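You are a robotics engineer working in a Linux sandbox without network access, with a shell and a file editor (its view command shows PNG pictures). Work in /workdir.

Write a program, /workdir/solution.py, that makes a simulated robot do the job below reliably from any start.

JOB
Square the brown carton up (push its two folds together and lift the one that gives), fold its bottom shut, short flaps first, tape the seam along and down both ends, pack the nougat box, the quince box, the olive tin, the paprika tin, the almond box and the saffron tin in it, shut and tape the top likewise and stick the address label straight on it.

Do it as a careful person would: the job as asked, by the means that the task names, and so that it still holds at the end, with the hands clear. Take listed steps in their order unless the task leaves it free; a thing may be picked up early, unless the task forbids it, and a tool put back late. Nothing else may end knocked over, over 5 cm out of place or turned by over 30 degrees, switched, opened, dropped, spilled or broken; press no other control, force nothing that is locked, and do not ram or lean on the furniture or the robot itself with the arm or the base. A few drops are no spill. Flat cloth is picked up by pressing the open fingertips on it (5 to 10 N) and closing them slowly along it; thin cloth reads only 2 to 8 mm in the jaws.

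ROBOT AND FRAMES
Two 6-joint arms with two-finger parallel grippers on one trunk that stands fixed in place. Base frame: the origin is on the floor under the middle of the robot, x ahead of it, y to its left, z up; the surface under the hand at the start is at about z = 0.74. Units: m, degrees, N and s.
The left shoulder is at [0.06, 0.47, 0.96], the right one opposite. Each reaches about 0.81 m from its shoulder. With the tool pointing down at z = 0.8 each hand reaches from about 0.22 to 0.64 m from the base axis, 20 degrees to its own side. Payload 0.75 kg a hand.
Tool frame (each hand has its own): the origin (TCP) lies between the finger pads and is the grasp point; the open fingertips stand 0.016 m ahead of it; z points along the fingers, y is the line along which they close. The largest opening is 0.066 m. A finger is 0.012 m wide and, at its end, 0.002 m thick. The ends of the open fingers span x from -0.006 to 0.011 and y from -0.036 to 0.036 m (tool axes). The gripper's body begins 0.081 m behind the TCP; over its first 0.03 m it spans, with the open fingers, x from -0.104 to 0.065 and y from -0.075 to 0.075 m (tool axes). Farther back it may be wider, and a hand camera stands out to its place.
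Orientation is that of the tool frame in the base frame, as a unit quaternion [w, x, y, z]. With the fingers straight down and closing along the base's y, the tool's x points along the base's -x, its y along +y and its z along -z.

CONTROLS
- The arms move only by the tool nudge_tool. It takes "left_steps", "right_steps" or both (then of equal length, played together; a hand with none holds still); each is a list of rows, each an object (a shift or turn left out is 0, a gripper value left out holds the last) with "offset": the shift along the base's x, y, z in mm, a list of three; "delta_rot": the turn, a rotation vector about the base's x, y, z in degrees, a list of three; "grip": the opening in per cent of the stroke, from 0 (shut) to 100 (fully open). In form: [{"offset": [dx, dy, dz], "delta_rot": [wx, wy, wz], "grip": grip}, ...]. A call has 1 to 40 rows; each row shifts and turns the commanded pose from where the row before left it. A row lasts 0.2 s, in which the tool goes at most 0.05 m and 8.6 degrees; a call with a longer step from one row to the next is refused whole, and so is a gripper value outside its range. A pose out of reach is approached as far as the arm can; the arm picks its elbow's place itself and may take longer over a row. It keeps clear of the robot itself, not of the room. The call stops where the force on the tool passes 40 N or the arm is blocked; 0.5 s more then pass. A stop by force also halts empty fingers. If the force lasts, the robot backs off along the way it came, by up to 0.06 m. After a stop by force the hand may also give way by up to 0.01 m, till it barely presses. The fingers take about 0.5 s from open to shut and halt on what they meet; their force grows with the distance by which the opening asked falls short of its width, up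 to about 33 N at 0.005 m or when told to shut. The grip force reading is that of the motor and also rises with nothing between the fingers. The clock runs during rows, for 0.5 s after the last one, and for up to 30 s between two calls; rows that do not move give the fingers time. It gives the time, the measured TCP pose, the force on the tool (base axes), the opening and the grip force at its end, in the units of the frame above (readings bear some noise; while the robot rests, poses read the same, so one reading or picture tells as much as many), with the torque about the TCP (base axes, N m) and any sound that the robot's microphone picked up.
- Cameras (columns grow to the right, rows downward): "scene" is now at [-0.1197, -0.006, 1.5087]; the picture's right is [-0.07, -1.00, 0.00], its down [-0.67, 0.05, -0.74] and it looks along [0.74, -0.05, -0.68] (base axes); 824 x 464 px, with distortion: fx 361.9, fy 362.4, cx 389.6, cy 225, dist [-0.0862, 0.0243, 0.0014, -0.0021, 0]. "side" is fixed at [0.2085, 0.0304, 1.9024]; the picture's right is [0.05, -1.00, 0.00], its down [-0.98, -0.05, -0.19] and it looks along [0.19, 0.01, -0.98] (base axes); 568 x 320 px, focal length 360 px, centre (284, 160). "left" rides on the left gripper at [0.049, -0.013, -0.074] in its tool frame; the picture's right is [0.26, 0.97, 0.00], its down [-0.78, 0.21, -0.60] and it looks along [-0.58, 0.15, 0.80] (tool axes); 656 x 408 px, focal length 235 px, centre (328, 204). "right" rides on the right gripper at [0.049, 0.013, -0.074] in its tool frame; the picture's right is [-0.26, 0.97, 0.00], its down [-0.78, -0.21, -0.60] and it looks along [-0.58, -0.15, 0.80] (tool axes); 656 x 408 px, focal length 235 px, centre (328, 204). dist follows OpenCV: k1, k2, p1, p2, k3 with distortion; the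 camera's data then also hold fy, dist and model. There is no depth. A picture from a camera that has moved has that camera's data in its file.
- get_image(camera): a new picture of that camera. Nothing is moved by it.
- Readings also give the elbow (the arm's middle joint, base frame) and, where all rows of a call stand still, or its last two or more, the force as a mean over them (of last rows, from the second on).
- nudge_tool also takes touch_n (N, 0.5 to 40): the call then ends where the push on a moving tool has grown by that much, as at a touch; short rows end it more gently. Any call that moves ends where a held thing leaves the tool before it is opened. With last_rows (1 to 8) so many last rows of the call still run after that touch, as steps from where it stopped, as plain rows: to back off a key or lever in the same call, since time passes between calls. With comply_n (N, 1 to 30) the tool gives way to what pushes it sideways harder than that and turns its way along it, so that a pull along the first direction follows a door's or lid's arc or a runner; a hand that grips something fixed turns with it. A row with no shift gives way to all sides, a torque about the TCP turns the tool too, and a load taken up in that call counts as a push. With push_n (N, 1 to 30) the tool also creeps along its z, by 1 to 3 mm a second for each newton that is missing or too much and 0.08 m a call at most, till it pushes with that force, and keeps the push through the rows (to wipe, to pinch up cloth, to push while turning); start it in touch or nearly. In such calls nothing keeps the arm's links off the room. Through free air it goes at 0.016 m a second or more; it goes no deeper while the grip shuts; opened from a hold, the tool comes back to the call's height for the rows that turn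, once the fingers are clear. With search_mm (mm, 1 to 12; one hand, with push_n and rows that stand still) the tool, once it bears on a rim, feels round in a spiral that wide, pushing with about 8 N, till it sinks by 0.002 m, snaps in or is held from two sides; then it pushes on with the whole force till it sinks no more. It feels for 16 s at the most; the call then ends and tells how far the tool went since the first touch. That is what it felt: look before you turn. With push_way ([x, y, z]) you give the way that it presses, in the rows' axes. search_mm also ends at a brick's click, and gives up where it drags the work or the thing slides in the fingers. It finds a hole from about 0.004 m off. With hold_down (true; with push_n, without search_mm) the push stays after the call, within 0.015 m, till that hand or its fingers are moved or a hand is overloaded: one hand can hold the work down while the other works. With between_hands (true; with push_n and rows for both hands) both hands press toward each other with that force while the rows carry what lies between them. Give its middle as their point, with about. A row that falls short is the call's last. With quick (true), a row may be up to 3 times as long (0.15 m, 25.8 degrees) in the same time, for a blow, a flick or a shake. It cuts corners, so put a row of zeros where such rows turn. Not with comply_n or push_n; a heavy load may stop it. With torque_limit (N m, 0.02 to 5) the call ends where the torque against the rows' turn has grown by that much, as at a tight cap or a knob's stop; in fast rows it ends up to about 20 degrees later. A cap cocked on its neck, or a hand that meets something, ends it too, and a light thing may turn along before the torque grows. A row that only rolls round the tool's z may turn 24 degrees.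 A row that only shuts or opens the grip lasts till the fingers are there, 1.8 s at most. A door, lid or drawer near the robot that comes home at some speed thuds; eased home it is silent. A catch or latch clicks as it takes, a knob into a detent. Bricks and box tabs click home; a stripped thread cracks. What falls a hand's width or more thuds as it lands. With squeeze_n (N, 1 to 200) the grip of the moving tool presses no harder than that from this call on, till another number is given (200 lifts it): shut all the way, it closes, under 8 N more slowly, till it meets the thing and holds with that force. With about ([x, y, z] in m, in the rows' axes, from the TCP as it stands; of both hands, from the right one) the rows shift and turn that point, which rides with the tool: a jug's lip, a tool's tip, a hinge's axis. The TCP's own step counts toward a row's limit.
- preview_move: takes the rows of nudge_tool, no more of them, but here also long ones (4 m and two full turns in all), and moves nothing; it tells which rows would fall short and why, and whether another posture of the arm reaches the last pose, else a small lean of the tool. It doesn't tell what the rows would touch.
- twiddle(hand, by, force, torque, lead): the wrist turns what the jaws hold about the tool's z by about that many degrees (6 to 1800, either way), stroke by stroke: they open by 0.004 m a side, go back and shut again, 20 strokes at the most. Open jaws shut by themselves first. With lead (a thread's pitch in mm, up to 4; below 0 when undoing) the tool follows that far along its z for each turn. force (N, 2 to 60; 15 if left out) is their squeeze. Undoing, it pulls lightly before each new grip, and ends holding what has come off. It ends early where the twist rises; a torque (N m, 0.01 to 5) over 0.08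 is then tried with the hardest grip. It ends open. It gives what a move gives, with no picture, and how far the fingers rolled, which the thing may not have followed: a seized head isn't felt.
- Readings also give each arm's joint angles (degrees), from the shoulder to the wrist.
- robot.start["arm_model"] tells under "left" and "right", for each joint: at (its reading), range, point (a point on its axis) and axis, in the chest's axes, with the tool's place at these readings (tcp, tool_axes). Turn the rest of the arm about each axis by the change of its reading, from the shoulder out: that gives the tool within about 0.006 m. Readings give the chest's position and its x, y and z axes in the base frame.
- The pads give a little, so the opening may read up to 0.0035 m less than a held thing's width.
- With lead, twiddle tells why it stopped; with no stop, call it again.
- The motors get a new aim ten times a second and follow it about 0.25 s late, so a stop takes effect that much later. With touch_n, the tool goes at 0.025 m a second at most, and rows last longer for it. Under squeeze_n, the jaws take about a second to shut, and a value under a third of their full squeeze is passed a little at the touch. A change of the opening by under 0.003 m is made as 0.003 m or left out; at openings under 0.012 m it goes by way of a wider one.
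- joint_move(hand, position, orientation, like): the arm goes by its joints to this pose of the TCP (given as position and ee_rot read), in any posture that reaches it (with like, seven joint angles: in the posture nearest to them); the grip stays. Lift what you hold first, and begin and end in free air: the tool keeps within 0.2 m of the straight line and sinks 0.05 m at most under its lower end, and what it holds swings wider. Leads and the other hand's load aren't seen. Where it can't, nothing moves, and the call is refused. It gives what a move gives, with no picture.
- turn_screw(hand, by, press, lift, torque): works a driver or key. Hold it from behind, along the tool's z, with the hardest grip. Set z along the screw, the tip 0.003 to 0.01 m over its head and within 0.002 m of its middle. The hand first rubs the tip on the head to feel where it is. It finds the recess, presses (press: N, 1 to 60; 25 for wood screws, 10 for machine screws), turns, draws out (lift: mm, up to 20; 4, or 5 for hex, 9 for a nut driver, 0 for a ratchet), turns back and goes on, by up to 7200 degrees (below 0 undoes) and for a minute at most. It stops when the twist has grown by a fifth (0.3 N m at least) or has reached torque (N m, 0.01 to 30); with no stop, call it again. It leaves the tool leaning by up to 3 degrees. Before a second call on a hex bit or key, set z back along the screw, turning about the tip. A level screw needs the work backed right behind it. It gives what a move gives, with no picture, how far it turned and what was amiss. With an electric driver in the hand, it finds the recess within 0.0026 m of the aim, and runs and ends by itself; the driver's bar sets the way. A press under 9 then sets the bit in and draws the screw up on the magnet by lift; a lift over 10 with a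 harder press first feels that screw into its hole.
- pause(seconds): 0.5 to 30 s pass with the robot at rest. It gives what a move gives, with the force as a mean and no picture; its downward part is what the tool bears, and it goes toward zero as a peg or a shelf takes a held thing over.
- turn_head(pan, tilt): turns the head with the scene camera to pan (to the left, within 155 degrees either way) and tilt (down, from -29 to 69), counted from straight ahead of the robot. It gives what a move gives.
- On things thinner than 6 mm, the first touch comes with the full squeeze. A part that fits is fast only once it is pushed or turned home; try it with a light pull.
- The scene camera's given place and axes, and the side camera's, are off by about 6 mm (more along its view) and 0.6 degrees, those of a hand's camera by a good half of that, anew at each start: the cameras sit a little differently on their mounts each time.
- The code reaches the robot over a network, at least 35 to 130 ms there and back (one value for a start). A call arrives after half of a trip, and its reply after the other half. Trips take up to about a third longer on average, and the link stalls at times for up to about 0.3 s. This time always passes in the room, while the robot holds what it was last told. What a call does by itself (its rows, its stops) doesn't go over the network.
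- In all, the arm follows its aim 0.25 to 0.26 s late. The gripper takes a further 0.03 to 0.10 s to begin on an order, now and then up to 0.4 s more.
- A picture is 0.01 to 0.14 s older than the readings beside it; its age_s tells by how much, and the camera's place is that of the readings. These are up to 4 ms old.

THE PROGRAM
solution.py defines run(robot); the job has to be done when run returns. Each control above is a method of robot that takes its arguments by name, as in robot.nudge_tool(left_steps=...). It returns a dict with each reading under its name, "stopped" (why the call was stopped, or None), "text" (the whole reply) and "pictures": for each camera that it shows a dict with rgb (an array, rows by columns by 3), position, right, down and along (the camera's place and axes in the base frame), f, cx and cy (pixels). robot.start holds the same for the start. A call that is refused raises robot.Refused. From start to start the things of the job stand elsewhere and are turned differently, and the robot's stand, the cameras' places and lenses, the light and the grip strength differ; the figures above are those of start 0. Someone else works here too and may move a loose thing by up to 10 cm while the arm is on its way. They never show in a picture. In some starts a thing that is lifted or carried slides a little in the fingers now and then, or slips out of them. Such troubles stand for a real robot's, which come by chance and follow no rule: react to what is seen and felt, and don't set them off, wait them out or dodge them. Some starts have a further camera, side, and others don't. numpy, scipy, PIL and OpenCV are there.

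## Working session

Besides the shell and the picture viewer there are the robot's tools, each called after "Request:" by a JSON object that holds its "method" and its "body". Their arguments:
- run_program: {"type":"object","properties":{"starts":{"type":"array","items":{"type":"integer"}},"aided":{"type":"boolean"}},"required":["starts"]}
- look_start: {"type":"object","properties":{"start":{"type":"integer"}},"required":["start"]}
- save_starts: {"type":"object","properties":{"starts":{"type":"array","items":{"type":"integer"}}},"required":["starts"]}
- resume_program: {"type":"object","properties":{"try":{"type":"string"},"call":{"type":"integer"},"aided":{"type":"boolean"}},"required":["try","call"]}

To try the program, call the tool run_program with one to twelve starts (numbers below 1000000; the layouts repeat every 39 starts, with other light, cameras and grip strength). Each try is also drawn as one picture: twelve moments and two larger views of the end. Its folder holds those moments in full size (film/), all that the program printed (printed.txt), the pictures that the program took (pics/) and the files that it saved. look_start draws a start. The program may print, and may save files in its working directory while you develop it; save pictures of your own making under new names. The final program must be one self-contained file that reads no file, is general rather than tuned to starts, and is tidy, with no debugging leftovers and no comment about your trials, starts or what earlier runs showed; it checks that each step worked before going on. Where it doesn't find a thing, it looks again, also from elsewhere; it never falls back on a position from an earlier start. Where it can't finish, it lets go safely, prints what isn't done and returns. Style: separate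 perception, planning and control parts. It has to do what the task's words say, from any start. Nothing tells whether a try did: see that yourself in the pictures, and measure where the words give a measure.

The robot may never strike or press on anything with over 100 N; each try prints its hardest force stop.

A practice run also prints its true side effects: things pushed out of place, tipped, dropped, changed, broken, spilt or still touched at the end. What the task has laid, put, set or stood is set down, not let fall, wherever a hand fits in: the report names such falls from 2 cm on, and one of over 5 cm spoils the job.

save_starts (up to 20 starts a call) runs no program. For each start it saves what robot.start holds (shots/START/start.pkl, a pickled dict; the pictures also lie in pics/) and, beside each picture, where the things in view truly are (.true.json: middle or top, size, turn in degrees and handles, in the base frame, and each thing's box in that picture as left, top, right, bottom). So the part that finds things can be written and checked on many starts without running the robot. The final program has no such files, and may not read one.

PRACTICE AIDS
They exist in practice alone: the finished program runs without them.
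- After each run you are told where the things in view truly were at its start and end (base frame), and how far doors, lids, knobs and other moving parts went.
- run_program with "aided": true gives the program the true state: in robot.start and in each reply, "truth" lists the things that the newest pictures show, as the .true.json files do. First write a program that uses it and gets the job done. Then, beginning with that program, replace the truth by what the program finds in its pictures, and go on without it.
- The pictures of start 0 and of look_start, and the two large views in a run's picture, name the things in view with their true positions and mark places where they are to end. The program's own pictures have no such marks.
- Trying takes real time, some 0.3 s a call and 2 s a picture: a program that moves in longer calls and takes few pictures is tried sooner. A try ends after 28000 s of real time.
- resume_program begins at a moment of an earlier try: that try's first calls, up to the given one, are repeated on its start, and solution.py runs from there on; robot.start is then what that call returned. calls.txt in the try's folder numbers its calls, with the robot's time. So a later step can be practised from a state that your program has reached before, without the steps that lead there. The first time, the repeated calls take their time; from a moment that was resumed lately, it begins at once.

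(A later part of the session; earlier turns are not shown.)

```bash
cd /workdir; cat tmp/steps.py
```

```text
def corner_at(point,R): return Pose(point-R@vec(-.006,0,TIP),R)
def diamond(B,u,th,sl,lead,tl,tr,inset=0.):
    """both tools on the two folds; B the lower right hinge"""
    v=cross(Z,u); e=u*cosd(th-sl)+Z*sind(th-sl); A=B+.21*(-u*cosd(sl)+Z*sind(sl)); D=B+.14*e; d=unit(D-A)
    n=u*sind(th-sl)-Z*cosd(th-sl)
    return (corner_at(A-u*.003+Z*.002+d*lead+inset*.3*e,frame(-Z*cosd(tl)+u*sind(tl),y=v)),corner_at(D+u*.003-d*lead-inset*e,frame(-Z*cosd(tr)-u*sind(tr),y=-v)))
def shape(th):
    s=np.clip((th-45)/75,0,2); return s*24,17+min(70,45*np.clip((th-30)/80,0,2)),20+25*np.clip((th-30)/60,0,1)
def squeeze_path(B,u,ths,leads,inset=0.):
    P=[diamond(B+u*.05*(1-cosd(th)),u,th,shape(th)[0],ld,*shape(th)[1:],inset) for th,ld in zip(ths,leads)]
    return [p[0] for p in P],[p[1] for p in P]
def pop_open(b,C,u):
    v=cross(Z,u)
    RL=frame(-Z*cosd(17)+u*sind(17),y=v); RR=frame(-Z*cosd(20)-u*sind(20),y=-v)
    L=at_tips(C-u*0.118+Z*0.0035,RL); R=at_tips(C+u*0.260+Z*0.0075,RR)
    b.go(L+Z*0.08,R+Z*0.08,grip={'right':0.066,'left':.066}); b.go([L+Z*0.02,L+Z*0.003],[R+Z*0.02,R+Z*0.003]); b.go(L,R); b.settle('right','left')
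    b.go([L+u*0.010,L+u*0.022],[R-u*0.010,R-u*0.026+Z*.003],step=0.005,free=False,say=True)
    d0=norm(b.left.pose.p-b.right.pose.p); print('corners',mm((b.left.pose@vec(-.006,0,TIP)-C)@np.c_[u,v,Z]),mm((b.right.pose@vec(-.006,0,TIP)-C)@np.c_[u,v,Z]))
    for i in range(3,9):
        b.go(L+u*(0.022+.002*i),R-u*(0.026+.003*i)+Z*(.003+.01*i),step=0.005,free=False); d=norm(b.left.pose.p-b.right.pose.p)
        if d0-d>.005: break
    b.say(*HANDS)

def stand_path(K,th,mid,yaw,gam=30,sx=1,bend=20,at=.02):
    e=vec(cosd(th),0,sind(th)); hinge=vec(at,-.049,.0055+.14*e[2]); cen=vec(0,0,.0035)+.07*e
    def rel(a):
        d=vec(0,cosd(a),-sind(a)); return Pose(hinge-d*.052,frame(d*cosd(gam)-X*sind(gam),x=X*sx))
    out=[]
    for s in np.linspace(0,1,13):
        y0=atan2d(K.R[1,0],K.R[0,0]); R=rot_z(y0+wrap(yaw-y0)*s*s)@rot_x(-90*s)
        c=(K@cen)*(1-s)+mid*s; Ks=Pose(c-R@cen,R); Ks.p[2]+=.74+.004*sind(180*s)-(Ks@vec(0,.119,0))[2]
        out.append(Ks@rel(max(0,bend-90*s*.8)))
    return out

def touch(point,n,R):
    """fingertip ends against the face with outward normal n"""
    a=n@R[:,0]; return Pose(point-R@vec(.0025,0,TIP)+n*.0085*abs(a),R)
def box(K,th=90):
    """middle of the walls on the table, unit vectors along and across"""
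    m=K@(vec(0,0,.0035)+.07*vec(cosd(th),0,sind(th))); u=unit(K.R[:,0]*vec(1,1,0)); return m,u,cross(Z,u)
def flap_path(hinge,inw,angs,rs,tilts,camin=True):
    out=[]
    for a,r,t in zip(angs,rs,tilts):
        d=Z*cosd(a)+inw*sind(a); n=Z*sind(a)-inw*cosd(a)
        out.append(touch(hinge+d*r+n*.0015,n,frame(-Z*cosd(t)+inw*sind(t),x=inw if camin else -inw)))
    return out

def within_reach(hand,point,z,span=.575):
    """z leant away from the shoulder until the wrist is within reach"""
    away=unit((point-SHOULDER[hand])*vec(1,1,0)); z=unit(z)
    for _ in range(60):
        if norm(point-z*(HAND_LENGTH+TIP)-SHOULDER[hand])<span: break
        z=unit(z+away*.02)
    return z
def fold_path(hand,hinge,inw,angs,tilt=(35,12),side=0,r=.052,tq=.3,x=None,a0=0):
    own=unit(cross(Z,inw)); own*=np.sign(own@(SHOULDER[hand]-hinge)); P=[];F=[]
    for a in angs:
        d=Z*cosd(a)+inw*sind(a); n=Z*sind(a)-inw*cosd(a); t=np.interp(a,(0,100),tilt); p=hinge+d*r+n*.0015
        z=within_reach(hand,p,-Z*cosd(t)+inw*sind(t)-own*np.tan(np.radians(side)))
        if a<-t: n=-(Z*sind(t)+inw*cosd(t)); p=hinge+d*.07+z*(.07-r)+n*.0015
        R=frame(z,x=inw if x is None else x); P.append(Pose(p-R@vec(.0025,0,TIP)+n*(.0085*abs(n@R[:,0])+.002*abs(n@R[:,1])),R)); F.append(wrench(-n*np.interp(a,(a0,a0+45),(0,tq))/r,z*TIP))
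    return P,F
def pair(L,R): return dict(left=L[0],right=R[0],push={'left':L[1],'right':R[1]})
def solve(hand,poses,flipped=False):
    q=inverse(hand,poses[0])
    if q is None: return -99,None
    q=q0=flip(q) if flipped else q; margin=99
    for P in poses:
        q=inverse(hand,P,q)
        if q is None: return -99,None
        margin=min(margin,joint_margin(q),abs(q[4])-10,q[2]-25,platform_clearance(P)*1000)
    return margin,q0
def choose(b,hand,options,flips=(False,)):
    R=[(min(mg,15)-.01*np.abs(q-b.arms[hand].q).max(),i,q,mg) for i,P in enumerate(options) for f in flips for mg,q in [solve(hand,P,f)] if q is not None]
    if not R: raise Failure('no way')
    s,i,q,mg=max(R,key=lambda r:r[0]); print('choose',hand,i,q.round(),round(mg)); return options[i],q
def rolled(P,a=180): return [Pose(p.p,p.R@rot_z(a)) for p in P]
GR0=Pose(vec(-.178,.0355,-.004),rot_y(-42)@DOWN); GR=GR0-X*.005
def seam(b):
    K,th,fl=truth_carton(b); m,u,w=box(K,th); t=-u*np.sign(u[0]); return m+Z*.0505,t,cross(t,Z)
def hold_pose(top,t,left,s=.06,off=0.,skew=30,lean=40):
    d=left*cosd(skew)+t*sind(skew); R=frame(-Z*cosd(lean)-d*sind(lean),x=-Z)
    return Pose(top+t*s+left*off-R@vec(.011,0,TIP),R)
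def take_gun(b):
    b.pic('scene','side'); g=b.T.get('green tape gun') or {'centre':[.424,-.265],'yaw':0}; print(g['centre'],g['yaw']); G=Pose(vec(*g['centre'][:2],.769),rot_z(g['yaw']))@Pose(vec(.14,-.052,0),np.eye(3)); P=G@GR0; back=-P.R[:,2]
    jgo(b,'right',P+back*0.06+Z*.1,True); b.go(right=[P+back*0.06,P+back*0.03],grip={'right':0.036}); b.go(right=P); b.settle('right'); print(b.grip('right',0,squeeze_n=200))
    b.go(right=P+Z*0.2,step=0.02,free=False,say=True)
def gun_move(b,stops,t,**k):
    """stops: (roller's centre, force it exerts, phi)"""
    G=[gunpose(p,phi,t) for p,f,phi in stops]; P=[g@GR for g in G]
    F=[wrench(Z*2.8,g@vec(-.12,.052,0)-p.p)+wrench(s[1],g.p-p.p) for g,p,s in zip(G,P,stops)]
    ok=b.go(right=P,push={'right':F},**{'step':.008,'free':False,**k}); a=b.right; r=(a.pose@GR.inverse()).p
    print('t%d roller'%b.reply['time_s'],mm(r),'sh',mm(G[-1].p-r),'F',a.force.round().astype(int).tolist(),'M',(a.torque*100).round().astype(int).tolist(),'w%.1f'%(a.opening*1000),'Lsh',mm(b.left.shortfall),b.reply.get('sound') or ''); return ok

def yaw_to(b,mid,uyaw,zgrip=.105):
    K,th,fl=truth_carton(b); m,u,w=box(K,th); w=w*np.sign(w[0]); u=u*np.sign(u[1])
    G=Pose(m+Z*zgrip-w*.0715,frame(-Z,y=w))
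    turn=wrap(uyaw-atan2d(u[1],u[0]),180); shift=(mid-m)*vec(1,1,0)
    P=[G+Z*.04,G]+[G.turned(rot_z(turn*s),m)+shift*s+Z*.002 for s in np.linspace(0,1,9)]; P,q=choose(b,'left',[P,rolled(P)])
    b.go(b.left.goal+Z*.05,Pose([.36,-.25,1.0],DOWN)); b.travel({'left':q},grip={'left':.03}); b.go(left=P[1]); b.grip('left',0)
    b.go(left=P[2:],step=.015,free=False,say=True); b.grip('left',.03); b.go(left=b.left.goal+Z*.04)
def long_flaps(b):
    K,th,fl=truth_carton(b); m,u,w=box(K,th); w=w*np.sign(w[1]); u=u*np.sign(u[0])
    def paths(A,tq=.3): return pair(*[fold_path(h,m+Z*.049+s*w*.0715,-s*w,A,(45,35),0,.052,tq,x=s*w) for h,s in (('left',1),('right',-1))])
    p=paths([0]); L,R=p['left'][0],p['right'][0]
    b.travel({h:inverse(h,P) for h,P in (('left',L+w*.04+Z*.05),('right',R-w*.04+Z*.05))},grip={h:.03 for h in HANDS}); b.go(L+w*.015,R-w*.015); b.settle(*HANDS)
    b.go(**paths((0,10,20,35,50,70,90)),step=.008,free=False,say=True)
def hand_over(b):
    top,t,left=seam(b)
    H=hold_pose(top,t,left,.06,0,35,42); print(both('left',H)); r=.0715-.033*sind(35)
    arc=lambda a: left*r*(1-sind(a))+Z*r*cosd(a)
    b.go(left=[b.left.goal+arc(70),b.left.goal+arc(45),b.left.goal+arc(20)+Z*.02],push={'left':0*Z},step=.012)
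    jgo(b,'left',H+arc(35)+Z*.02,grip={'left':.066}); top,t,left=seam(b); H=hold_pose(top,t,left,.06,0,35,42); b.go(left=H+arc(38)); b.settle('left')
    A=(50,60,70,80,90); b.go(left=[H+arc(a) for a in A],push={'left':[wrench((-Z*sind(a)-left*cosd(a))*(a-45)/45*6,H.R[:,2]*TIP) for a in A]},step=.008,free=False,say=True)
    b.go(left=H,push={'left':wrench(-Z*17,H.R[:,2]*TIP)},free=False,say=True)
    b.go(right=[b.right.goal,b.right.goal+Z*.05-left*.04,b.right.goal+Z*.08-left*.12],push={'right':0*Z},step=.015); b.say('left')
def tape_far(b):
    top,t,left=seam(b); p=top-t*.135-Z*.045; wall=top-t*(.108+.012)-Z*.045
    jgo(b,'right',gunpose(p+Z*.095,60,t)@GR,free=False)
    gun_move(b,[(wall-t*.015+Z*.095,0*t,60),(wall-t*.015,0*t,60)],t,step=.02,free=True); b.settle('right')
    gun_move(b,[(wall,0*t,60),(wall,t*3,60),(wall+Z*.04,t*3,60)]+[(top-t*.108+(-t*cosd(a)+Z*sind(a))*.012,(t*cosd(a)*2-Z*sind(a)*4),60) for a in (0,30,60,90)]+[(top-t*.04+Z*.012,-Z*4,56)],t)
def pin(b):
    top,t,left=seam(b); H=hold_pose(top,t,left,.04,.053,-15,45)
    b.go(left=[b.left.goal,b.left.goal+Z*.015+left*.03,H+Z*.012],push={'left':0*Z}); top,t,left=seam(b); H=hold_pose(top,t,left,.04,.053,-15,45)
    b.go(left=[H+Z*.004,H,H],push={'left':[0*Z,-Z*3,wrench(-Z*15,H.R[:,2]*TIP)]},free=False,say=True)
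def roll_path(m,w,m2,start=186,up=.002):
    u=cross(w,Z); c0=m+Z*up; c1=m2-Z*up; L=[];R=[]
    keys=[(0,0,c0[2],4),(0,0,.89,4)]+[(a/180,a,np.interp(a,(0,25,90,180),(.905,.918,.91,.85)),np.interp(a,(110,180),(4,10))) for a in range(0,181,10)]+[(1,180,.81,13),(1,180,c1[2]-.004,13)]
    for s,a,z,tilt in keys:
        c=(c0+(c1-c0)*s)*vec(1,1,0)+Z*z
        L.append(corner_at(c+w*.073,frame(-w,y=rot(w,start+a)@u)@rot_y(tilt))); R.append(corner_at(c-w*.073-Z*.009,frame(w,x=-Z)@rot_y(35)))
    return {'left':L,'right':R}
def put_gun(b):
    G=Pose(vec(.424,-.265,.769),rot_z(0))@Pose(vec(.14,-.052,0),np.eye(3)); P=G@GR; back=-P.R[:,2]
    b.go(right=b.right.goal+Z*.02-Y*.06,push={'right':Z*2.8},free=False); print(b.travel({'right':flip(inverse('right',P+Z*.2))},free=False),b.right.q)
    b.go(right=P+Z*.02,push={'right':wrench(Z*2.8,G@vec(-.12,.052,0)-P.p)}); b.settle('right'); b.go(right=[P+Z*.003,P],push={'right':[b.right.push,NO_PUSH]},step=.006,free=False,say=True)
    b.grip('right',.036); b.go(right=[P+back*.03,P+back*.06+Z*.1]); b.T={}; b.pic('side'); print(b.T.get('green tape gun'))
def turn_over(b,m2):
    K,th,fl=truth_carton(b); m,u,w=box(K,th); w=w*np.sign(w[1]); N={'left':w,'right':-w}
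    P=roll_path(m,w,m2); print(solve('left',P['left'],True),solve('right',P['right']),[mm(min((p@HAND_HULL)[:,2].min() for p in P[h])) for h in HANDS])
    q={h:inverse(h,P[h][0]+N[h]*.035+Z*.01) for h in HANDS}; q['left']=flip(q['left']); print(q)
    up={h:q[h]-vec(0,10,5,0,0,0) for h in HANDS}; print([mm(forward(h,up[h]).p) for h in HANDS]); print(b.travel(up,grip={'left':.066,'right':0}),b.travel(q)); b.move({h:P[h][0]+N[h]*.012 for h in HANDS}); b.settle(*HANDS); b.say(*HANDS)
    F=lambda h,p,f:wrench(-N[h]*f,p.R[:,2]*TIP)
    b.go(P['left'][0],P['right'][0],step=.004,free=False,say=True)
    b.go(P['left'][0],P['right'][0],push={h:F(h,P[h][0],8) for h in HANDS},free=False,say=True); truth_carton(b)
    for a,z in ((1,3),(3,8),(8,13),(13,18),(18,22),(22,23)):
        if not b.go(P['left'][a:z],P['right'][a:z],push={h:[F(h,p,8) for p in P[h][a:z]] for h in HANDS},step=.012,turn=5,free=False,say=True): return
        truth_carton(b)
    b.go(P['left'][-1],P['right'][-1],push={h:0*Z for h in HANDS},free=False); b.move({h:[P[h][-1]+N[h]*.02,P[h][-1]+N[h]*.04+Z*.15] for h in HANDS}); truth_carton(b)

def upright(b):
    K,th,fl=truth_carton(b); m,u,w=box(K,th); u=u*np.sign(u[0]); return m,u,cross(Z,u)
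def splay(b,long,A):
    m,u,w=upright(b); out={'left':w,'right':-w} if long else {'left':u,'right':-u}; half,hz,tq,tilt=(.0715,.049,.3,-25) if long else (.1065,.045,.15,-8)
    def paths(A,tq=tq): return pair(*[fold_path(h,m+Z*hz+out[h]*half,out[h],A,(tilt,tilt),0,.052,tq,x=w if long else -out[h]) for h in HANDS])
    p=paths([0]); S={h:p[h][0]-out[h]*.014 for h in HANDS}
    q={h:inverse(h,S[h]+Z*.04) for h in HANDS}; print(q); b.travel(q,grip={h:.03 for h in HANDS}); b.move(S); b.settle(*HANDS)
    b.go(**paths(list(range(0,A,15))+[A]),step=.008,free=False,say=True); b.insist(*HANDS); b.robot.pause(seconds=4); b.say(*HANDS); truth_carton(b)
    b.go(**paths((A-15,A-35,A-55),0),step=.012,free=False); b.move({h:b.arms[h].goal+Z*.06 for h in HANDS}); truth_carton(b)

GOODS={'nougat box':(.100,.042,.024),'quince box':(.066,.046,.034),'olive tin':(.066,.044,.030),'paprika tin':(.05,.036,.04),'almond box':(.06,.04,.036),'saffron tin':(.042,.034,.024)}
SPOTS={'nougat box':(.055,-.004,.748,0),'quince box':(0,-.028,.744,.012),'olive tin':(-.056,.022,.748,-.012),'paprika tin':(0,.037,.744,-.010),'almond box':(0,-.028,.778,.008),'saffron tin':(0,.035,.784,-.004)}
def pack(b,name,m,u,w,squeeze=10):
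    L,W,H=GOODS[name]; su,sw,floor,off=SPOTS[name]; g=b.T[name]
    rel=at_tips(vec(off,0,H/2-.014),frame(-Z*cosd(12)-X*sind(12),x=X))
    opts=[[Pose(g['centre'],rot_z(g['yaw']+a))@rel+Z*z for z in (.06,0)] for a in (0,180)]
    P,q=choose(b,'left',opts)
    b.travel({'left':q},grip={'left':min(.066,W+.018)}); b.go(left=P[1]+Z*.025); b.settle('left'); b.go(left=P[1],step=.012); print(name,b.grip('left',0,squeeze_n=squeeze),b.reply['left_grip_force'])
    b.go(left=P[1]+Z*.08,step=.02,say=True)
    tilt=np.sign(su)*17; R=rot(w,-tilt)@np.c_[w,-u,Z]; c=m*vec(1,1,0)+u*su+w*sw+Z*(floor+.004+H/2*cosd(tilt)+W/2*abs(sind(tilt)))
    Q=Pose(c,R)@rel; Q0=Pose(c-u*su*.9+Z*.035,np.c_[w,-u,Z])@rel; top=Q0+Z*(.96-Q0.p[2]); print(solve('left',[top,Q0,Q]))
    b.travel({'left':b.left.wanted-vec(0,16,0,0,-12,0)}); b.travel({'left':inverse('left',top)}); b.settle('left'); b.go(left=Q0,step=.02,say=True)
    b.go(left=[Q+Z*.012,Q],step=.01,free=False,say=True); b.pic('left'); b.grip('left',W+.008); b.go(left=[Q+Z*.02,Q0+Z*.02,top],step=.02); b.T={}; b.pic('left','side','scene'); t=b.T.get(name)
    print('   at',t and (mm((np.array(t['centre'])-m*vec(1,1,0))@np.c_[u,w,Z]),wrap(t['yaw']-atan2d(w[1],w[0]),180),t['tilt']),mm((su,sw,floor+H/2)))

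def short_top(b):
    m,u,w=upright(b)
    def paths(A,tq=.15): return pair(fold_path('left',m+Z*.045+u*.1065,-u,A,(4,2),0,.03,tq,x=u),fold_path('right',m+Z*.045-u*.1065,u,A,(20,15),0,.03,tq,x=u))
    p=paths([0]); S={'left':p['left'][0]+u*.016,'right':p['right'][0]-u*.016}
    q={h:inverse(h,S[h]+Z*.055) for h in HANDS}; print(q); b.travel(q,grip={h:.03 for h in HANDS}); b.move(S); b.settle(*HANDS); b.say(*HANDS)
    b.go(**paths((0,15,30,45,60,75,90,105,120,133)),step=.006,free=False,say=True); b.robot.pause(seconds=8); truth_carton(b)
    b.go(**paths((110,80,60),0),step=.01,free=False); b.move({h:b.arms[h].goal+Z*.06 for h in HANDS}); truth_carton(b)
def long_top(b):
    m,u,w=upright(b); out={'left':w,'right':-w}
    def paths(A,tq=.3): return pair(*[fold_path(h,m+Z*.049+out[h]*.0715,-out[h],A,(45,35),0,.052,tq,x=out[h],a0=-73) for h in HANDS])
    p=paths([-75]); S={h:p[h][0]+out[h]*.02 for h in HANDS}; B={h:S[h]-S[h].R[:,2]*.035 for h in HANDS}
    q={h:inverse(h,B[h]+Z*.05) for h in HANDS}; print(q); b.travel(q); b.move({h:[B[h],S[h]] for h in HANDS}); b.settle(*HANDS); b.say(*HANDS)
    for A in ((-75,-60,-45,-30),(-15,0,15,30),(50,70,90)): b.go(**paths(A),step=.008,free=False,say=True); truth_carton(b)
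def tape_near(b):
    top,t,left=seam(b)
    gun_move(b,[(top+t*.03+Z*.012,-Z*4+t*2,48),(top+t*.108+Z*.012,-Z*4+t*2,40),(top+t*.123+Z*.012,t*2,39),(top+t*.125,t*1-Z*2,38),(top+t*.123-Z*.015,-Z*2,38),(top+t*.12-Z*.02,-Z*2-t*3,38),(top+t*.12-Z*.055,-Z*2-t*3,38)],t); gsay(b,GR,'scene')
    gun_move(b,[(top+t*.135-Z*.05,0*t,42),(top+t*.145-Z*.02,0*t,44),(top+t*.14+Z*.06,0*t,48)],t,step=.015)
```

```bash
cd /workdir; cat tmp/e.py; cat dev/dbg.py; cat dev/mk.sh dev/p.sh
```

```text
def run(robot):
    b=Dev(robot); m,u,w=upright(b); b.T['almond box']=b.T.get('almond box',{'centre':[.496,.425,.768],'yaw':81}); pack(b,'almond box',m,u,w)
    short_top(b); long_top(b); hand_over(b)
    for i in range(3):
        take_gun(b)
        if b.right.opening>.015: break
        b.go(right=b.right.goal+Z*.08)
    tape_far(b); pin(b); tape_near(b); b.go(left=[b.left.goal,b.left.goal+Z*.03+Y*.03,b.left.goal+Z*.08+Y*.1],push={'left':0*Z}); put_gun(b); seam(b)
    b.go(right=b.right.goal+Z*.05)
    for eye in (vec(.33,-.41,.97),vec(.30,-.41,.88),vec(.40,-.29,.88)):
        jgo(b,'right',look_at(b,'right',vec(.437,-.415,.815),eye) or b.right.goal); b.pic('right')
    print(b.T.get('address label'))

import builtins, pickle, time
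np.set_printoptions(precision=1, suppress=True, linewidth=200)
def print(*a):
    with open('log.txt','a') as f: builtins.print(*a,file=f)
ZERO17={'left':vec(0.5,-0.12,0.23,-0.62,-0.96,1.46),'right':vec(-1.44,-0.19,-0.09,2.77,0.99,-0.55)}
def mm(v): return (np.asarray(v)*1000).round().astype(int).tolist()
class Dev(Body):
    def __init__(s,robot,zero=ZERO17):
        if "left_position" not in robot.start: robot.start=robot.pause(seconds=.5)
        super().__init__(robot); s.T={}; s.up(robot.start)
        for h in HANDS: s.arms[h].zero=zero[h].copy()
        s.saved={}; s.mem={}
        import glob
        if robot.start["time_s"]>0:
            for f in sorted(glob.glob('/workdir/runs/*/state.pkl'))[::-1]:
                hit=[v for t,v in pickle.load(open(f,'rb')).items() if all(np.abs(v[0][h]['q']-s.arms[h].q).max()<1 for h in HANDS) and -2<robot.start["time_s"]-t<40]
                if hit:
                    for h in HANDS: s.arms[h].__dict__.update(hit[-1][0][h])
                    s.mem=hit[-1][1]; break
            else: print('no saved state')
    def keep(s,ret=None):
        import copy
        s.saved[s.reply['time_s']]=copy.deepcopy(({h:a.__dict__ for h,a in s.arms.items()},s.mem)); pickle.dump(s.saved,open('state.pkl','wb')); return ret
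    def play(s,*a,**k): return s.keep(super().play(*a,**k))
    def settle(s,*a,**k): return s.keep(super().settle(*a,**k))
    def grip(s,*a,**k): return s.keep(super().grip(*a,**k))
    def up(s,r):
        for t in r.get('truth') or []: s.T[t['name']]=t
        return r
    def pic(s,*cams): return [s.up(s.robot.get_image(camera=c))['pictures'][c] for c in cams]
    def go(s,left=None,right=None,say=False,**kw):
        P={h:p for h,p in (('left',left),('right',right)) if p is not None}; ok=s.move(P,**kw)
        if say or not ok: s.say(*P)
        return ok
    def say(s,*hs):
        print('t%d'%s.reply['time_s'],*[f"{h[0]}:{mm(s.arms[h].pose.p)} sh{mm(s.arms[h].shortfall)} F{s.arms[h].force.round().astype(int).tolist()} w{s.arms[h].opening*1000:.1f}" for h in hs],(s.reply['stopped'] or '')[:90],*[k[:25] for k in s.reply if 'reach' in k],s.reply.get('sound') or '')
    def state(s,*cams):
        s.T={}; s.pic(*(cams or ('side',))); c=s.T.get('brown carton')
        print('   C',c and (mm(c['centre']),c['yaw'],c['tilt']),' '.join(sorted(''.join(w[0] for w in n[13:].split())+':%d'%t['now'] for n,t in s.T.items() if 'now' in t and (t['now'] or 'wall' in n))))
def cf(b):
    c=b.T['brown carton']; C=np.array(c['centre']); C[2]=0.74; u=heading(c['yaw']); return C,u,cross(Z,u)
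KP=[]
def kplog(b,*hs):
    for h in hs:
        a=b.arms[h]; KP.append((h,a.q.copy(),a.aim.copy(),a.wanted.copy(),a.force.copy(),a.torque.copy()))
    pickle.dump(KP,open('kp.pkl','wb'))
CAMR={h:np.array([[.26*s,.97,0],[-.78,.21*s,-.6],[-.58,.15*s,.8]]).T for h,s in (('left',1),('right',-1))}
def look_at(b,h,target,eye):
    """tool pose with the camera at eye, target in the upper middle of the picture; best roll for the joints"""
    best=None; d=unit(target-eye); s=1 if h=='left' else -1; q0=b.arms[h].q
    a=unit(CAMR[h]@vec(0,-0.35,1))
    for roll in range(0,360,15):
        R=frame(d,x=heading(roll)+Z*0.01)@frame(a,x=X).T; P=Pose(eye-R@vec(.049,-.013*s,-.074),R); q=inverse(h,P)
        if joint_margin(q)>3 and q[4]>15 and (P@vec(0,0,.016))[2]>0.80 and (P@vec(-.104,0,-.09))[2]>0.84:
            c=abs(q[3])+0.5*abs(q[5])
            if best is None or c<best[0]: best=(c,P)
def jgo(b,h,P,fl=False,**k):
    q=inverse(h,P); ok=b.travel({h:flip(q) if fl else q},**k)
    if not ok: print('!! jgo',b.arms[h].q,q,[k for k in b.reply if 'reach' in k],b.reply['stopped'])
    return ok
SHOTS=[]
def shot(b,h):
    p=b.pic(h)[0]; SHOTS.append((h,b.arms[h].q.copy(),p)); pickle.dump(SHOTS,open('shots.pkl','wb')); return p
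def gunpose(p,phi,t=-X):
    n=-t*cosd(phi)-Z*sind(phi); up=-t*sind(phi)+Z*cosd(phi); return Pose(p,np.c_[n,up,cross(n,up)])
def gsay(b,GR,*cams):
    b.T.pop('green tape gun',None); b.pic(*(cams or ('scene',))); g=b.T.get('green tape gun'); G=b.right.pose@GR.inverse()
    print('   gun',g and (mm(g['centre']),g['yaw'],g['tilt'],[mm(x) for x in g.get('handles',[])],mm(g['foot_top_z'])),'expect',mm(G@vec(-.14,.052,0)),mm(G@vec(-.233,.0355,0)),'M',(b.right.torque*100).round(),[k for k in b.T if 'tape' in k and 'gun' not in k])
def home(b):
    low={h:b.arms[h].goal+Z*0.1 for h in HANDS if b.arms[h].pose.p[2]<0.9}
    if low: b.move(low)
    b.go(Pose([.33,.35,1.0],DOWN),Pose([.33,-.3,1.0],DOWN))
def both(h,P):
    q=inverse(h,P)
    return None if q is None else [c.round().astype(int).tolist() for c in (q,wrap(q*vec(1,1,1,1,-1,1)+vec(0,0,0,180,0,180)))]
def panels(th,fl):
    """centres of the carton's parts in the frame of the front wall (origin under its middle)"""
    e=vec(cosd(th),0,sind(th)); n=vec(-sind(th),0,cosd(th)); A=vec(-.105,0,.0035); B=vec(.105,0,.0035)
    W={'front':((A+B)/2-Z*.002,Z,.049),'back':((A+B)/2+e*.14+Z*.002,-Z,.049),'left':(A+e*.07+n*.002,-n,.045),'right':(B+e*.07-n*.002,n,.045)}; o={}
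    for k,(c,inw,h) in W.items():
        o['brown carton' if k=='front' else f'brown carton {k} wall']=c
        for s,nm in ((-1,'bottom'),(1,'top')):
            nm=f'brown carton {k} {nm} flap'; a=fl.get(nm,0); o[nm]=c+s*Y*h+.035*(s*Y*cosd(a)+inw*sind(a))
    return o
def truth_carton(b,K0=None):
    b.T={}; b.pic('side','scene'); T=b.T; fl={n:t['now'] for n,t in T.items() if 'flap' in n}
    ths=[t['now'] if 'back' not in n else 180-t['now'] for n,t in T.items() if n.endswith('wall')]; P=panels(ths[0] if ths else 90,fl)
    ns=[n for n in P if n in T]; A=np.array([P[n] for n in ns]); Bq=np.array([T[n]['centre'] for n in ns])
    if len(ns)<3: print('!! few',ns); return K0,ths[0] if ths else 90,fl
    R=Rotation.align_vectors(Bq-Bq.mean(0),A-A.mean(0))[0].as_matrix(); K=Pose(Bq.mean(0)-R@A.mean(0),R); th=ths[0] if ths else 90
    print('   K mid',mm(K@(vec(0,0,.0035)+.07*vec(cosd(th),0,sind(th)))),'u',round(atan2d(R[1,0],R[0,0])),'v',R[:,1].round(2).tolist(),'th',th,' '.join(''.join(w[0] for w in n[13:-5].split())+':%d'%a for n,a in sorted(fl.items()) if abs(a)>.9),'err',mm(np.abs(K@A-Bq).max()),len(ns))
    return K,th,fl
#!/bin/bash
cd /workdir; cat src/*.py dev/dbg.py "$@" > solution.py; python3 -m py_compile solution.py
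#!/bin/bash
cd /workdir; d=$(ls -d runs/* | tail -1); echo $d; cut -c1-${1:-190} $d/log.txt | head -${2:-80}; ls $d/pics | grep png | tr '\n' ' '
```

Request:
{"method": "resume_program", "body": {"try": "066_start17", "call": 427, "aided": true}}

```text
start 17: the program crashed; ended at 653 s after 59 calls; force stops 0; side effects: parcel back top is still touched; parcel front top is still touched; picture: runs/067_start17/film.png
truly, at the start (base frame, m): brown carton middle [0.406, 0.068, 0.742], turned -90.0 degrees; nougat box middle [0.415, 0.449, 0.762], turned 79.0 degrees; brown carton inside top [0.363, 0.068, 0.813], turned -90.0 degrees; quince box middle [0.484, 0.383, 0.767], turned 79.0 degrees; olive tin middle [0.503, 0.485, 0.765], turned 79.0 degrees; paprika tin middle [0.56, 0.358, 0.77], turned 79.0 degrees; almond box middle [0.582, 0.469, 0.768], turned 79.0 degrees; saffron tin middle [0.634, 0.401, 0.762], turned 79.0 degrees; address label middle [0.437, -0.415, 0.815], turned -90.0 degrees; brown carton back bottom flap middle [0.322, -0.072, 0.751], turned to 0.0 degrees (shut 90.0, open 0.0); brown carton front bottom flap middle [0.322, 0.068, 0.742], turned to 0.0 degrees (shut 90.0, open 0.0); brown carton left bottom flap middle [0.326, 0.103, 0.748], turned to 0.0 degrees (shut 90.0, open 0.0); brown carton back wall middle [0.405, -0.072, 0.751], turned to 178.0 degrees (shut 90.0, open 0.0); brown carton left wall middle [0.406, 0.103, 0.748], turned to 2.0 degrees (shut 90.0, open 0.0); goods board middle [0.513, 0.43, 0.745], turned 79.0 degrees; brown carton back top flap middle [0.489, -0.072, 0.751], turned to 0.0 degrees (shut 90.0, open 0.0)
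truly, at the end (base frame, m): brown carton middle [0.302, -0.038, 0.79], turned 61.0 degrees; nougat box middle [0.398, -0.019, 0.759], turned -29.0 degrees; brown carton inside top [0.365, -0.073, 0.748], turned 61.0 degrees; quince box middle [0.398, -0.08, 0.761], turned 143.0 degrees; olive tin middle [0.316, -0.105, 0.762], turned -30.0 degrees; paprika tin middle [0.335, -0.049, 0.764], turned 150.0 degrees; almond box middle [0.39, -0.085, 0.796], turned 152.0 degrees; saffron tin middle [0.335, -0.048, 0.796], turned -31.0 degrees; address label middle [0.437, -0.415, 0.815], turned -90.0 degrees; brown carton back top flap middle [0.429, -0.102, 0.874], turned to 2.6 degrees (shut 90.0, open 0.0); brown carton front top flap middle [0.304, -0.039, 0.874], turned to 2.9 degrees (shut 90.0, open 0.0); brown carton back wall middle [0.43, -0.103, 0.79], turned to 92.2 degrees (shut 90.0, open 0.0); brown carton left top flap middle [0.33, -0.133, 0.844], turned to 73.7 degrees (shut 90.0, open 0.0); brown carton right top flap middle [0.416, 0.018, 0.869], turned to 8.4 degrees (shut 90.0, open 0.0); brown carton back bottom flap middle [0.399, -0.086, 0.742], turned to 90.1 degrees (shut 90.0, open 0.0); brown carton right wall middle [0.418, 0.023, 0.79], turned to 87.8 degrees (shut 90.0, open 0.0)
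truly, parts that move: brown carton back bottom flap turns from 90 (shut) to 0 (open) degrees: 0 at the start, 0 to 90.2 on the way, 90.1 at the end; brown carton front bottom flap turns from 90 (shut) to 0 (open) degrees: 0 at the start, 0 to 90.3 on the way, 90.1 at the end; brown carton left bottom flap turns from 90 (shut) to 0 (open) degrees: 0 at the start, 0 to 89.9 on the way, 89.8 at the end; brown carton back wall turns from 90 (shut) to 0 (open) degrees: 178 at the start, 92.2 to 178 on the way, 92.2 at the end; brown carton left wall turns from 90 (shut) to 0 (open) degrees: 2 at the start, 2 to 87.2 on the way, 87.2 at the end; brown carton back top flap turns from 90 (shut) to 0 (open) degrees: 0 at the start, -128.6 to 2.6 on the way, 2.6 at the end; brown carton front top flap turns from 90 (shut) to 0 (open) degrees: 1.3 at the start, -122.7 to 2.9 on the way, 2.9 at the end; brown carton left top flap turns from 90 (shut) to 0 (open) degrees: -0 at the start, -1.2 to 123.9 on the way, 73.7 at the end
Traceback (most recent call last):
  File "solution.py", line 742, in run
    short_top(b); long_top(b); hand_over(b)
                               ~~~~~~~~~^^^
  File "solution.py", line 660, in hand_over
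    jgo(b,'left',H+arc(35)+Z*.02,grip={'left':.066}); top,t,left=seam(b); H=hold_pose(top,t,left,.06,0,35,42); b.go(left=H+arc(38)); b.settle('left')
                                                                                                               ~~~~^^^^^^^^^^^^^^^^
  File "solution.py", line 485, in go
    P={h:p for h,p in (('left',left),('right',right)) if p is not None}; ok=s.move(P,**kw)
                                                                            ~~~~~~^^^^^^^^
  File "solution.py", line 359, in move
    return self.play({h: self.arms[h].joints_along(poses[h]) for h in paths}, loads, **options)
                         ~~~~~~~~~~~~~~~~~~~~~~~~~^^^^^^^^^^
  File "solution.py", line 292, in joints_along
    raise Failure(f"the {self.hand} arm does not reach {pose.p.round(3)}")
<run_path>.Failure: the left arm does not reach [ 0.3 -0.1  0.9]
```

```bash
cd /workdir; dev/p.sh 230
```

```text
runs/067_start17
   K mid [392, 10, 790] u 29 v [-0.0, 0.0, 1.0] th 87.2 bt:-74 ft:-71 lt:-1 rt:-1 err 1 8
choose left 0 [  -1.   27.   95.   13.   61. -108.] 36
almond box 0.0393 8.4
t590 l:[498, 437, 868] sh[-1, -1, 0] F[-1, 0, -3] w39.3  
(np.float64(22.112634870119074), array([53.8, 41.2, 47.1,  1.6, 79.8, -7.8]))
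t600 l:[399, -5, 854] sh[1, 1, 0] F[1, -1, 1] w39.3  
t601 l:[398, -4, 819] sh[2, 0, 1] F[0, 0, 1] w39.3  
   at ([-3, -28, 796], np.float64(0.4464211587823712), 0) [0, -28, 796]
   K mid [392, 10, 790] u 29 v [-0.0, 0.0, 1.0] th 87.2 bt:-74 ft:-71 lt:-1 rt:-1 err 1 8
{'left': array([  40.1,   50.7,   33.6,    4.3,   88. , -111.3]), 'right': array([  68.6,   14.3,   98.1,  -16. ,   53.1, -132. ])}
t616 l:[506, 76, 881] sh[-1, -1, 0] F[6, -6, 0] w30.2 r:[268, -56, 879] sh[1, 0, 0] F[-1, -2, 0] w29.9  
t620 l:[477, 68, 829] sh[-18, -20, 7] F[1, 1, 2] w30.2 r:[310, -30, 829] sh[7, 0, 6] F[2, 2, 4] w29.9  
   K mid [371, -2, 790] u 29 v [-0.0, -0.0, 1.0] th 87.2 lb:89 lt:123 rb:89 rt:12 err 1 8
   K mid [368, -5, 790] u 28 v [-0.0, 0.0, 1.0] th 87.2 bt:-74 ft:-71 lt:73 rt:8 err 1 8
   K mid [368, -5, 790] u 28 v [-0.0, 0.0, 1.0] th 87.2 bt:-74 ft:-71 lt:73 rt:8 err 1 8
{'left': array([ 50.7,  -8.4, 140.1,  63.6,   8.7, -71.2]), 'right': array([  20.7,   33.9,   77.5,   45.3,   80.2, -110.5])}
t640 l:[289, 138, 849] sh[2, 1, 1] F[0, 0, 1] w30.2 r:[446, -149, 849] sh[-1, 0, 1] F[-3, -2, 0] w29.9  
t643 l:[315, 95, 899] sh[-2, 2, -7] F[-1, 1, -2] w30.2 r:[416, -98, 898] sh[7, -8, -6] F[2, -1, -3] w29.9  
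   K mid [365, -3, 790] u 28 v [-0.0, -0.0, 1.0] th 87.2 bb:90 bt:-22 fb:90 ft:-23 lt:73 rt:8 err 1 8
t646 l:[333, 60, 881] sh[7, -14, 18] F[-12, 24, 2] w30.2 r:[421, -83, 892] sh[-26, 27, 8] F[6, -19, 1] w29.9  
   K mid [372, -14, 790] u 28 v [0.0, 0.0, 1.0] th 87.7 bb:90 bt:2 fb:90 ft:2 lt:73 rt:8 err 1 8
t647 l:[339, 54, 851] sh[0, 0, 0] F[1, -2, -2] w30.2 r:[436, -91, 872] sh[0, 0, 0] F[1, -1, 0] w29.9 stopped in row 5 (right hand): the arm was blocked (hand on something outside); the comman 
   K mid [377, -22, 790] u 29 v [-0.0, 0.0, 1.0] th 87.7 bb:90 bt:-4 fb:90 ft:-13 lt:73 rt:8 err 1 8
   K mid [377, -22, 790] u 29 v [-0.0, 0.0, 1.0] th 87.7 bb:90 bt:-4 fb:90 ft:-13 lt:73 rt:8 err 1 8
[[73, 37, 85, -51, 39, 82], [73, 37, 85, 129, -39, -98]]
   K mid [366, -70, 790] u 61 v [0.0, 0.0, 1.0] th 87.8 bb:90 bt:2 ft:2 lt:73 rt:8 err 1 8
484_scene.png 485_side.png 486_scene.png 501_left.png 504_left.png 505_side.png 506_scene.png 507_side.png 508_scene.png 516_side.png 517_scene.png 520_side.png 521_scene.png 522_side.png 523_scene.png 530_side.png 531_scene.png 533_side.png 534_scene.png 536_side.png 537_scene.png 538_side.png 539_scene.png 542_side.png 543_scene.png 
```

View /workdir/runs/067_start17/film.png

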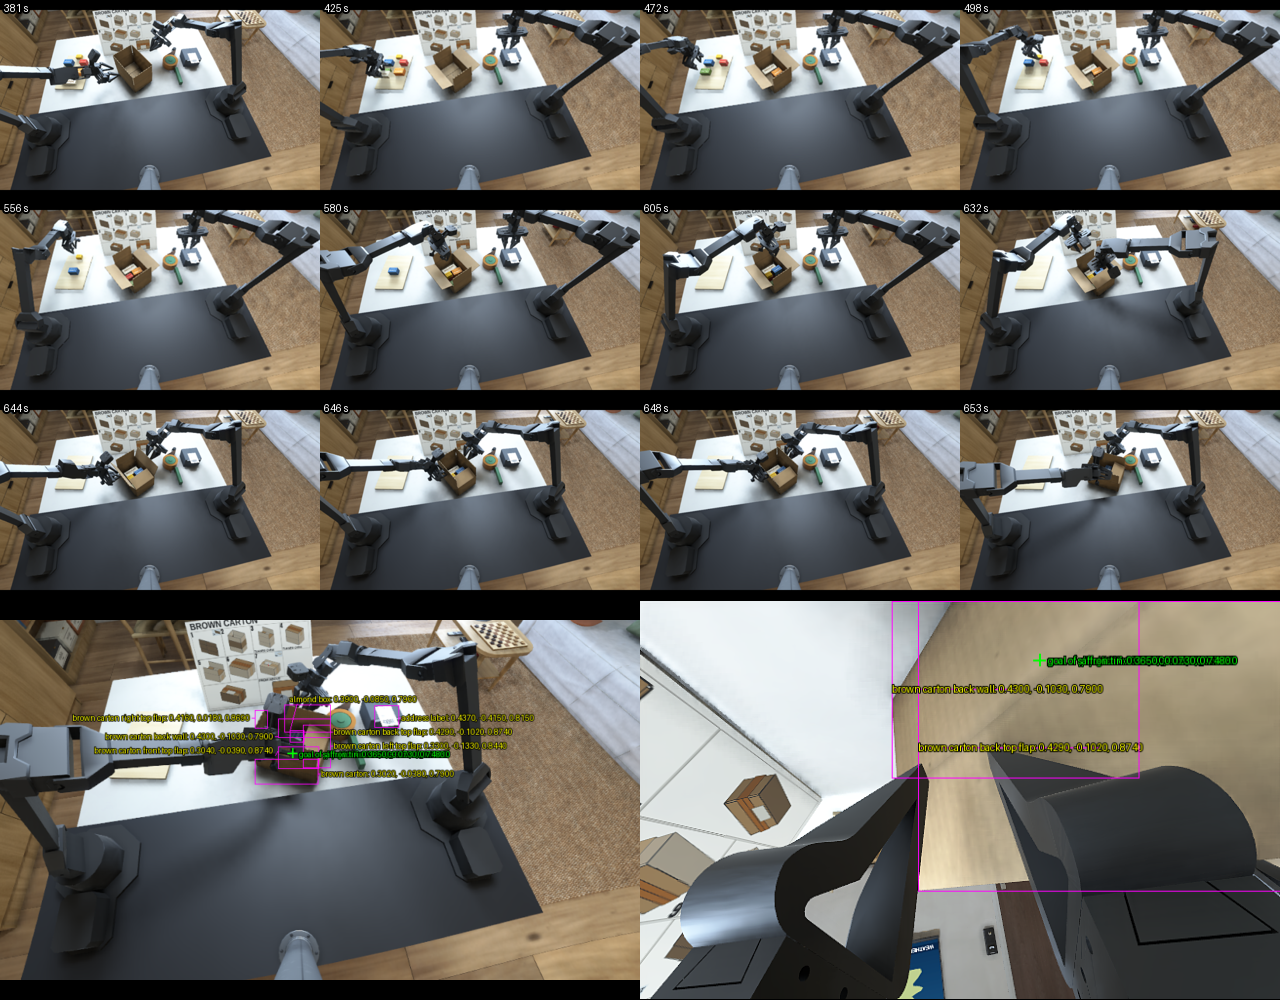

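```bash
cd /workdir; cat dev/st.py dev/crop.py; python3 dev/st.py 067 left 610 634; grep -n "" runs/067_start17/calls.txt | sed -n '440,452p' | cut -c1-220; python3 dev/crop.py tmp/a.png 2 2.5 200 20 460 240 runs/067_start17/pics/517_scene.png runs/067_start17/pics/521_scene.png; python3 dev/crop.py tmp/b.png 2 3 180 20 400 220 runs/067_start17/pics/516_side.png runs/067_start17/pics/520_side.png
```

```text
import sys,pickle,glob,numpy as np
np.set_printoptions(precision=1,suppress=True,linewidth=200)
A=pickle.load(open(glob.glob(f'/workdir/runs/{sys.argv[1]}*/state.pkl')[0],'rb')); h=sys.argv[2]
for t,v in A.items():
    if float(sys.argv[3])<=t<=float(sys.argv[4]): a=v[0][h]; print(round(t,1),'q',a['q'],'w-q',a['wanted']-a['q'],'aim-q',a['aim']-a['q'],'F',a['force'],a['torque']*100)
"""crop.py out cols scale x0 y0 x1 y1 files  (box applies to scene pictures; others are fitted)"""
import sys
from PIL import Image, ImageDraw
out,cols,k=sys.argv[1],int(sys.argv[2]),float(sys.argv[3]); box=list(map(int,sys.argv[4:8])); F=sys.argv[8:]
w,h=int((box[2]-box[0])*k),int((box[3]-box[1])*k); W=Image.new('RGB',(w*cols,h*((len(F)+cols-1)//cols)))
for i,f in enumerate(F):
    im=Image.open(f).convert('RGB')
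    if 'scene' in f or 'film' in f: im=im.crop(box).resize((w,h),Image.LANCZOS)
    else:
        s=min(w/im.width,h/im.height); im=im.resize((int(im.width*s),int(im.height*s)),Image.LANCZOS)
    d=ImageDraw.Draw(im); d.rectangle((0,0,90,12),fill=(0,0,0)); d.text((2,0),f.split('/')[-1][:-4],fill=(255,255,0)); W.paste(im,(w*(i%cols),h*(i//cols)))
W.save(out)
612.6 q [  39.6   50.    35.1    4.8   87.8 -112.9] w-q [ 0.   0.8 -1.7  0.1  1.1  0.2] aim-q [-0.2  0.  -2.3  0.3  0.9 -0.3] F [-4.8  3.5 -0.8] [0. 0. 5.]
613.7 q [  39.6   50.3   45.3    5.2   77.4 -113.7] w-q [ 0.   0.4 -1.1 -0.2  0.9  0.2] aim-q [-0.3 -0.3 -0.8  0.1  0.4 -0.3] F [-0.2 -0.8  0.9] [-4.  0.  3.]
616.2 q [  39.6   50.7   44.1    4.8   78.3 -113.5] w-q [ 0.   0.   0.1  0.2  0.  -0.1] aim-q [-0.2 -2.4  0.  -0.1 -0.2 -0.4] F [ 6.  -5.9  0.2] [-3.  3.  5.]
620.6 q [  43.1   52.9   49.7    1.6   75.  -107.9] w-q [ 2.2 -0.8  0.2  1.  -0.2  0.4] aim-q [ 0.5 -0.8  0.4  0.2 -0.4 -0. ] F [0.7 0.7 2.2] [-1.  4.  2.]
631.2 q [  44.4   49.7   47.9    3.5   78.3 -108.4] w-q [ 0.3 -0.1  0.  -0.1  0.   0.1] aim-q [ 0.  -2.  -1.2  0.2  0.2 -0.2] F [-1.2  2.2 -1.5] [1. 2. 6.]
632.2 q [  44.3   48.6   38.5    3.8   88.8 -108.1] w-q [ 0.4  0.1 -0.4 -0.4  0.3  0.4] aim-q [-0.  -2.  -1.5 -0.2  0.4  0.7] F [-1.   0.9 -2.1] [-1. -4. -6.]
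440:440 597.3 s nudge_tool
441:441 598.2 s nudge_tool
442:442 600.0 s nudge_tool
443:443 601.6 s nudge_tool
444:444 601.7 s get_image
445:445 602.7 s nudge_tool
446:446 604.9 s nudge_tool
447:447 605.0 s get_image
448:448 605.1 s get_image
449:449 605.2 s get_image
450:450 605.3 s get_image
451:451 605.4 s get_image
452:452 612.6 s nudge_tool
```

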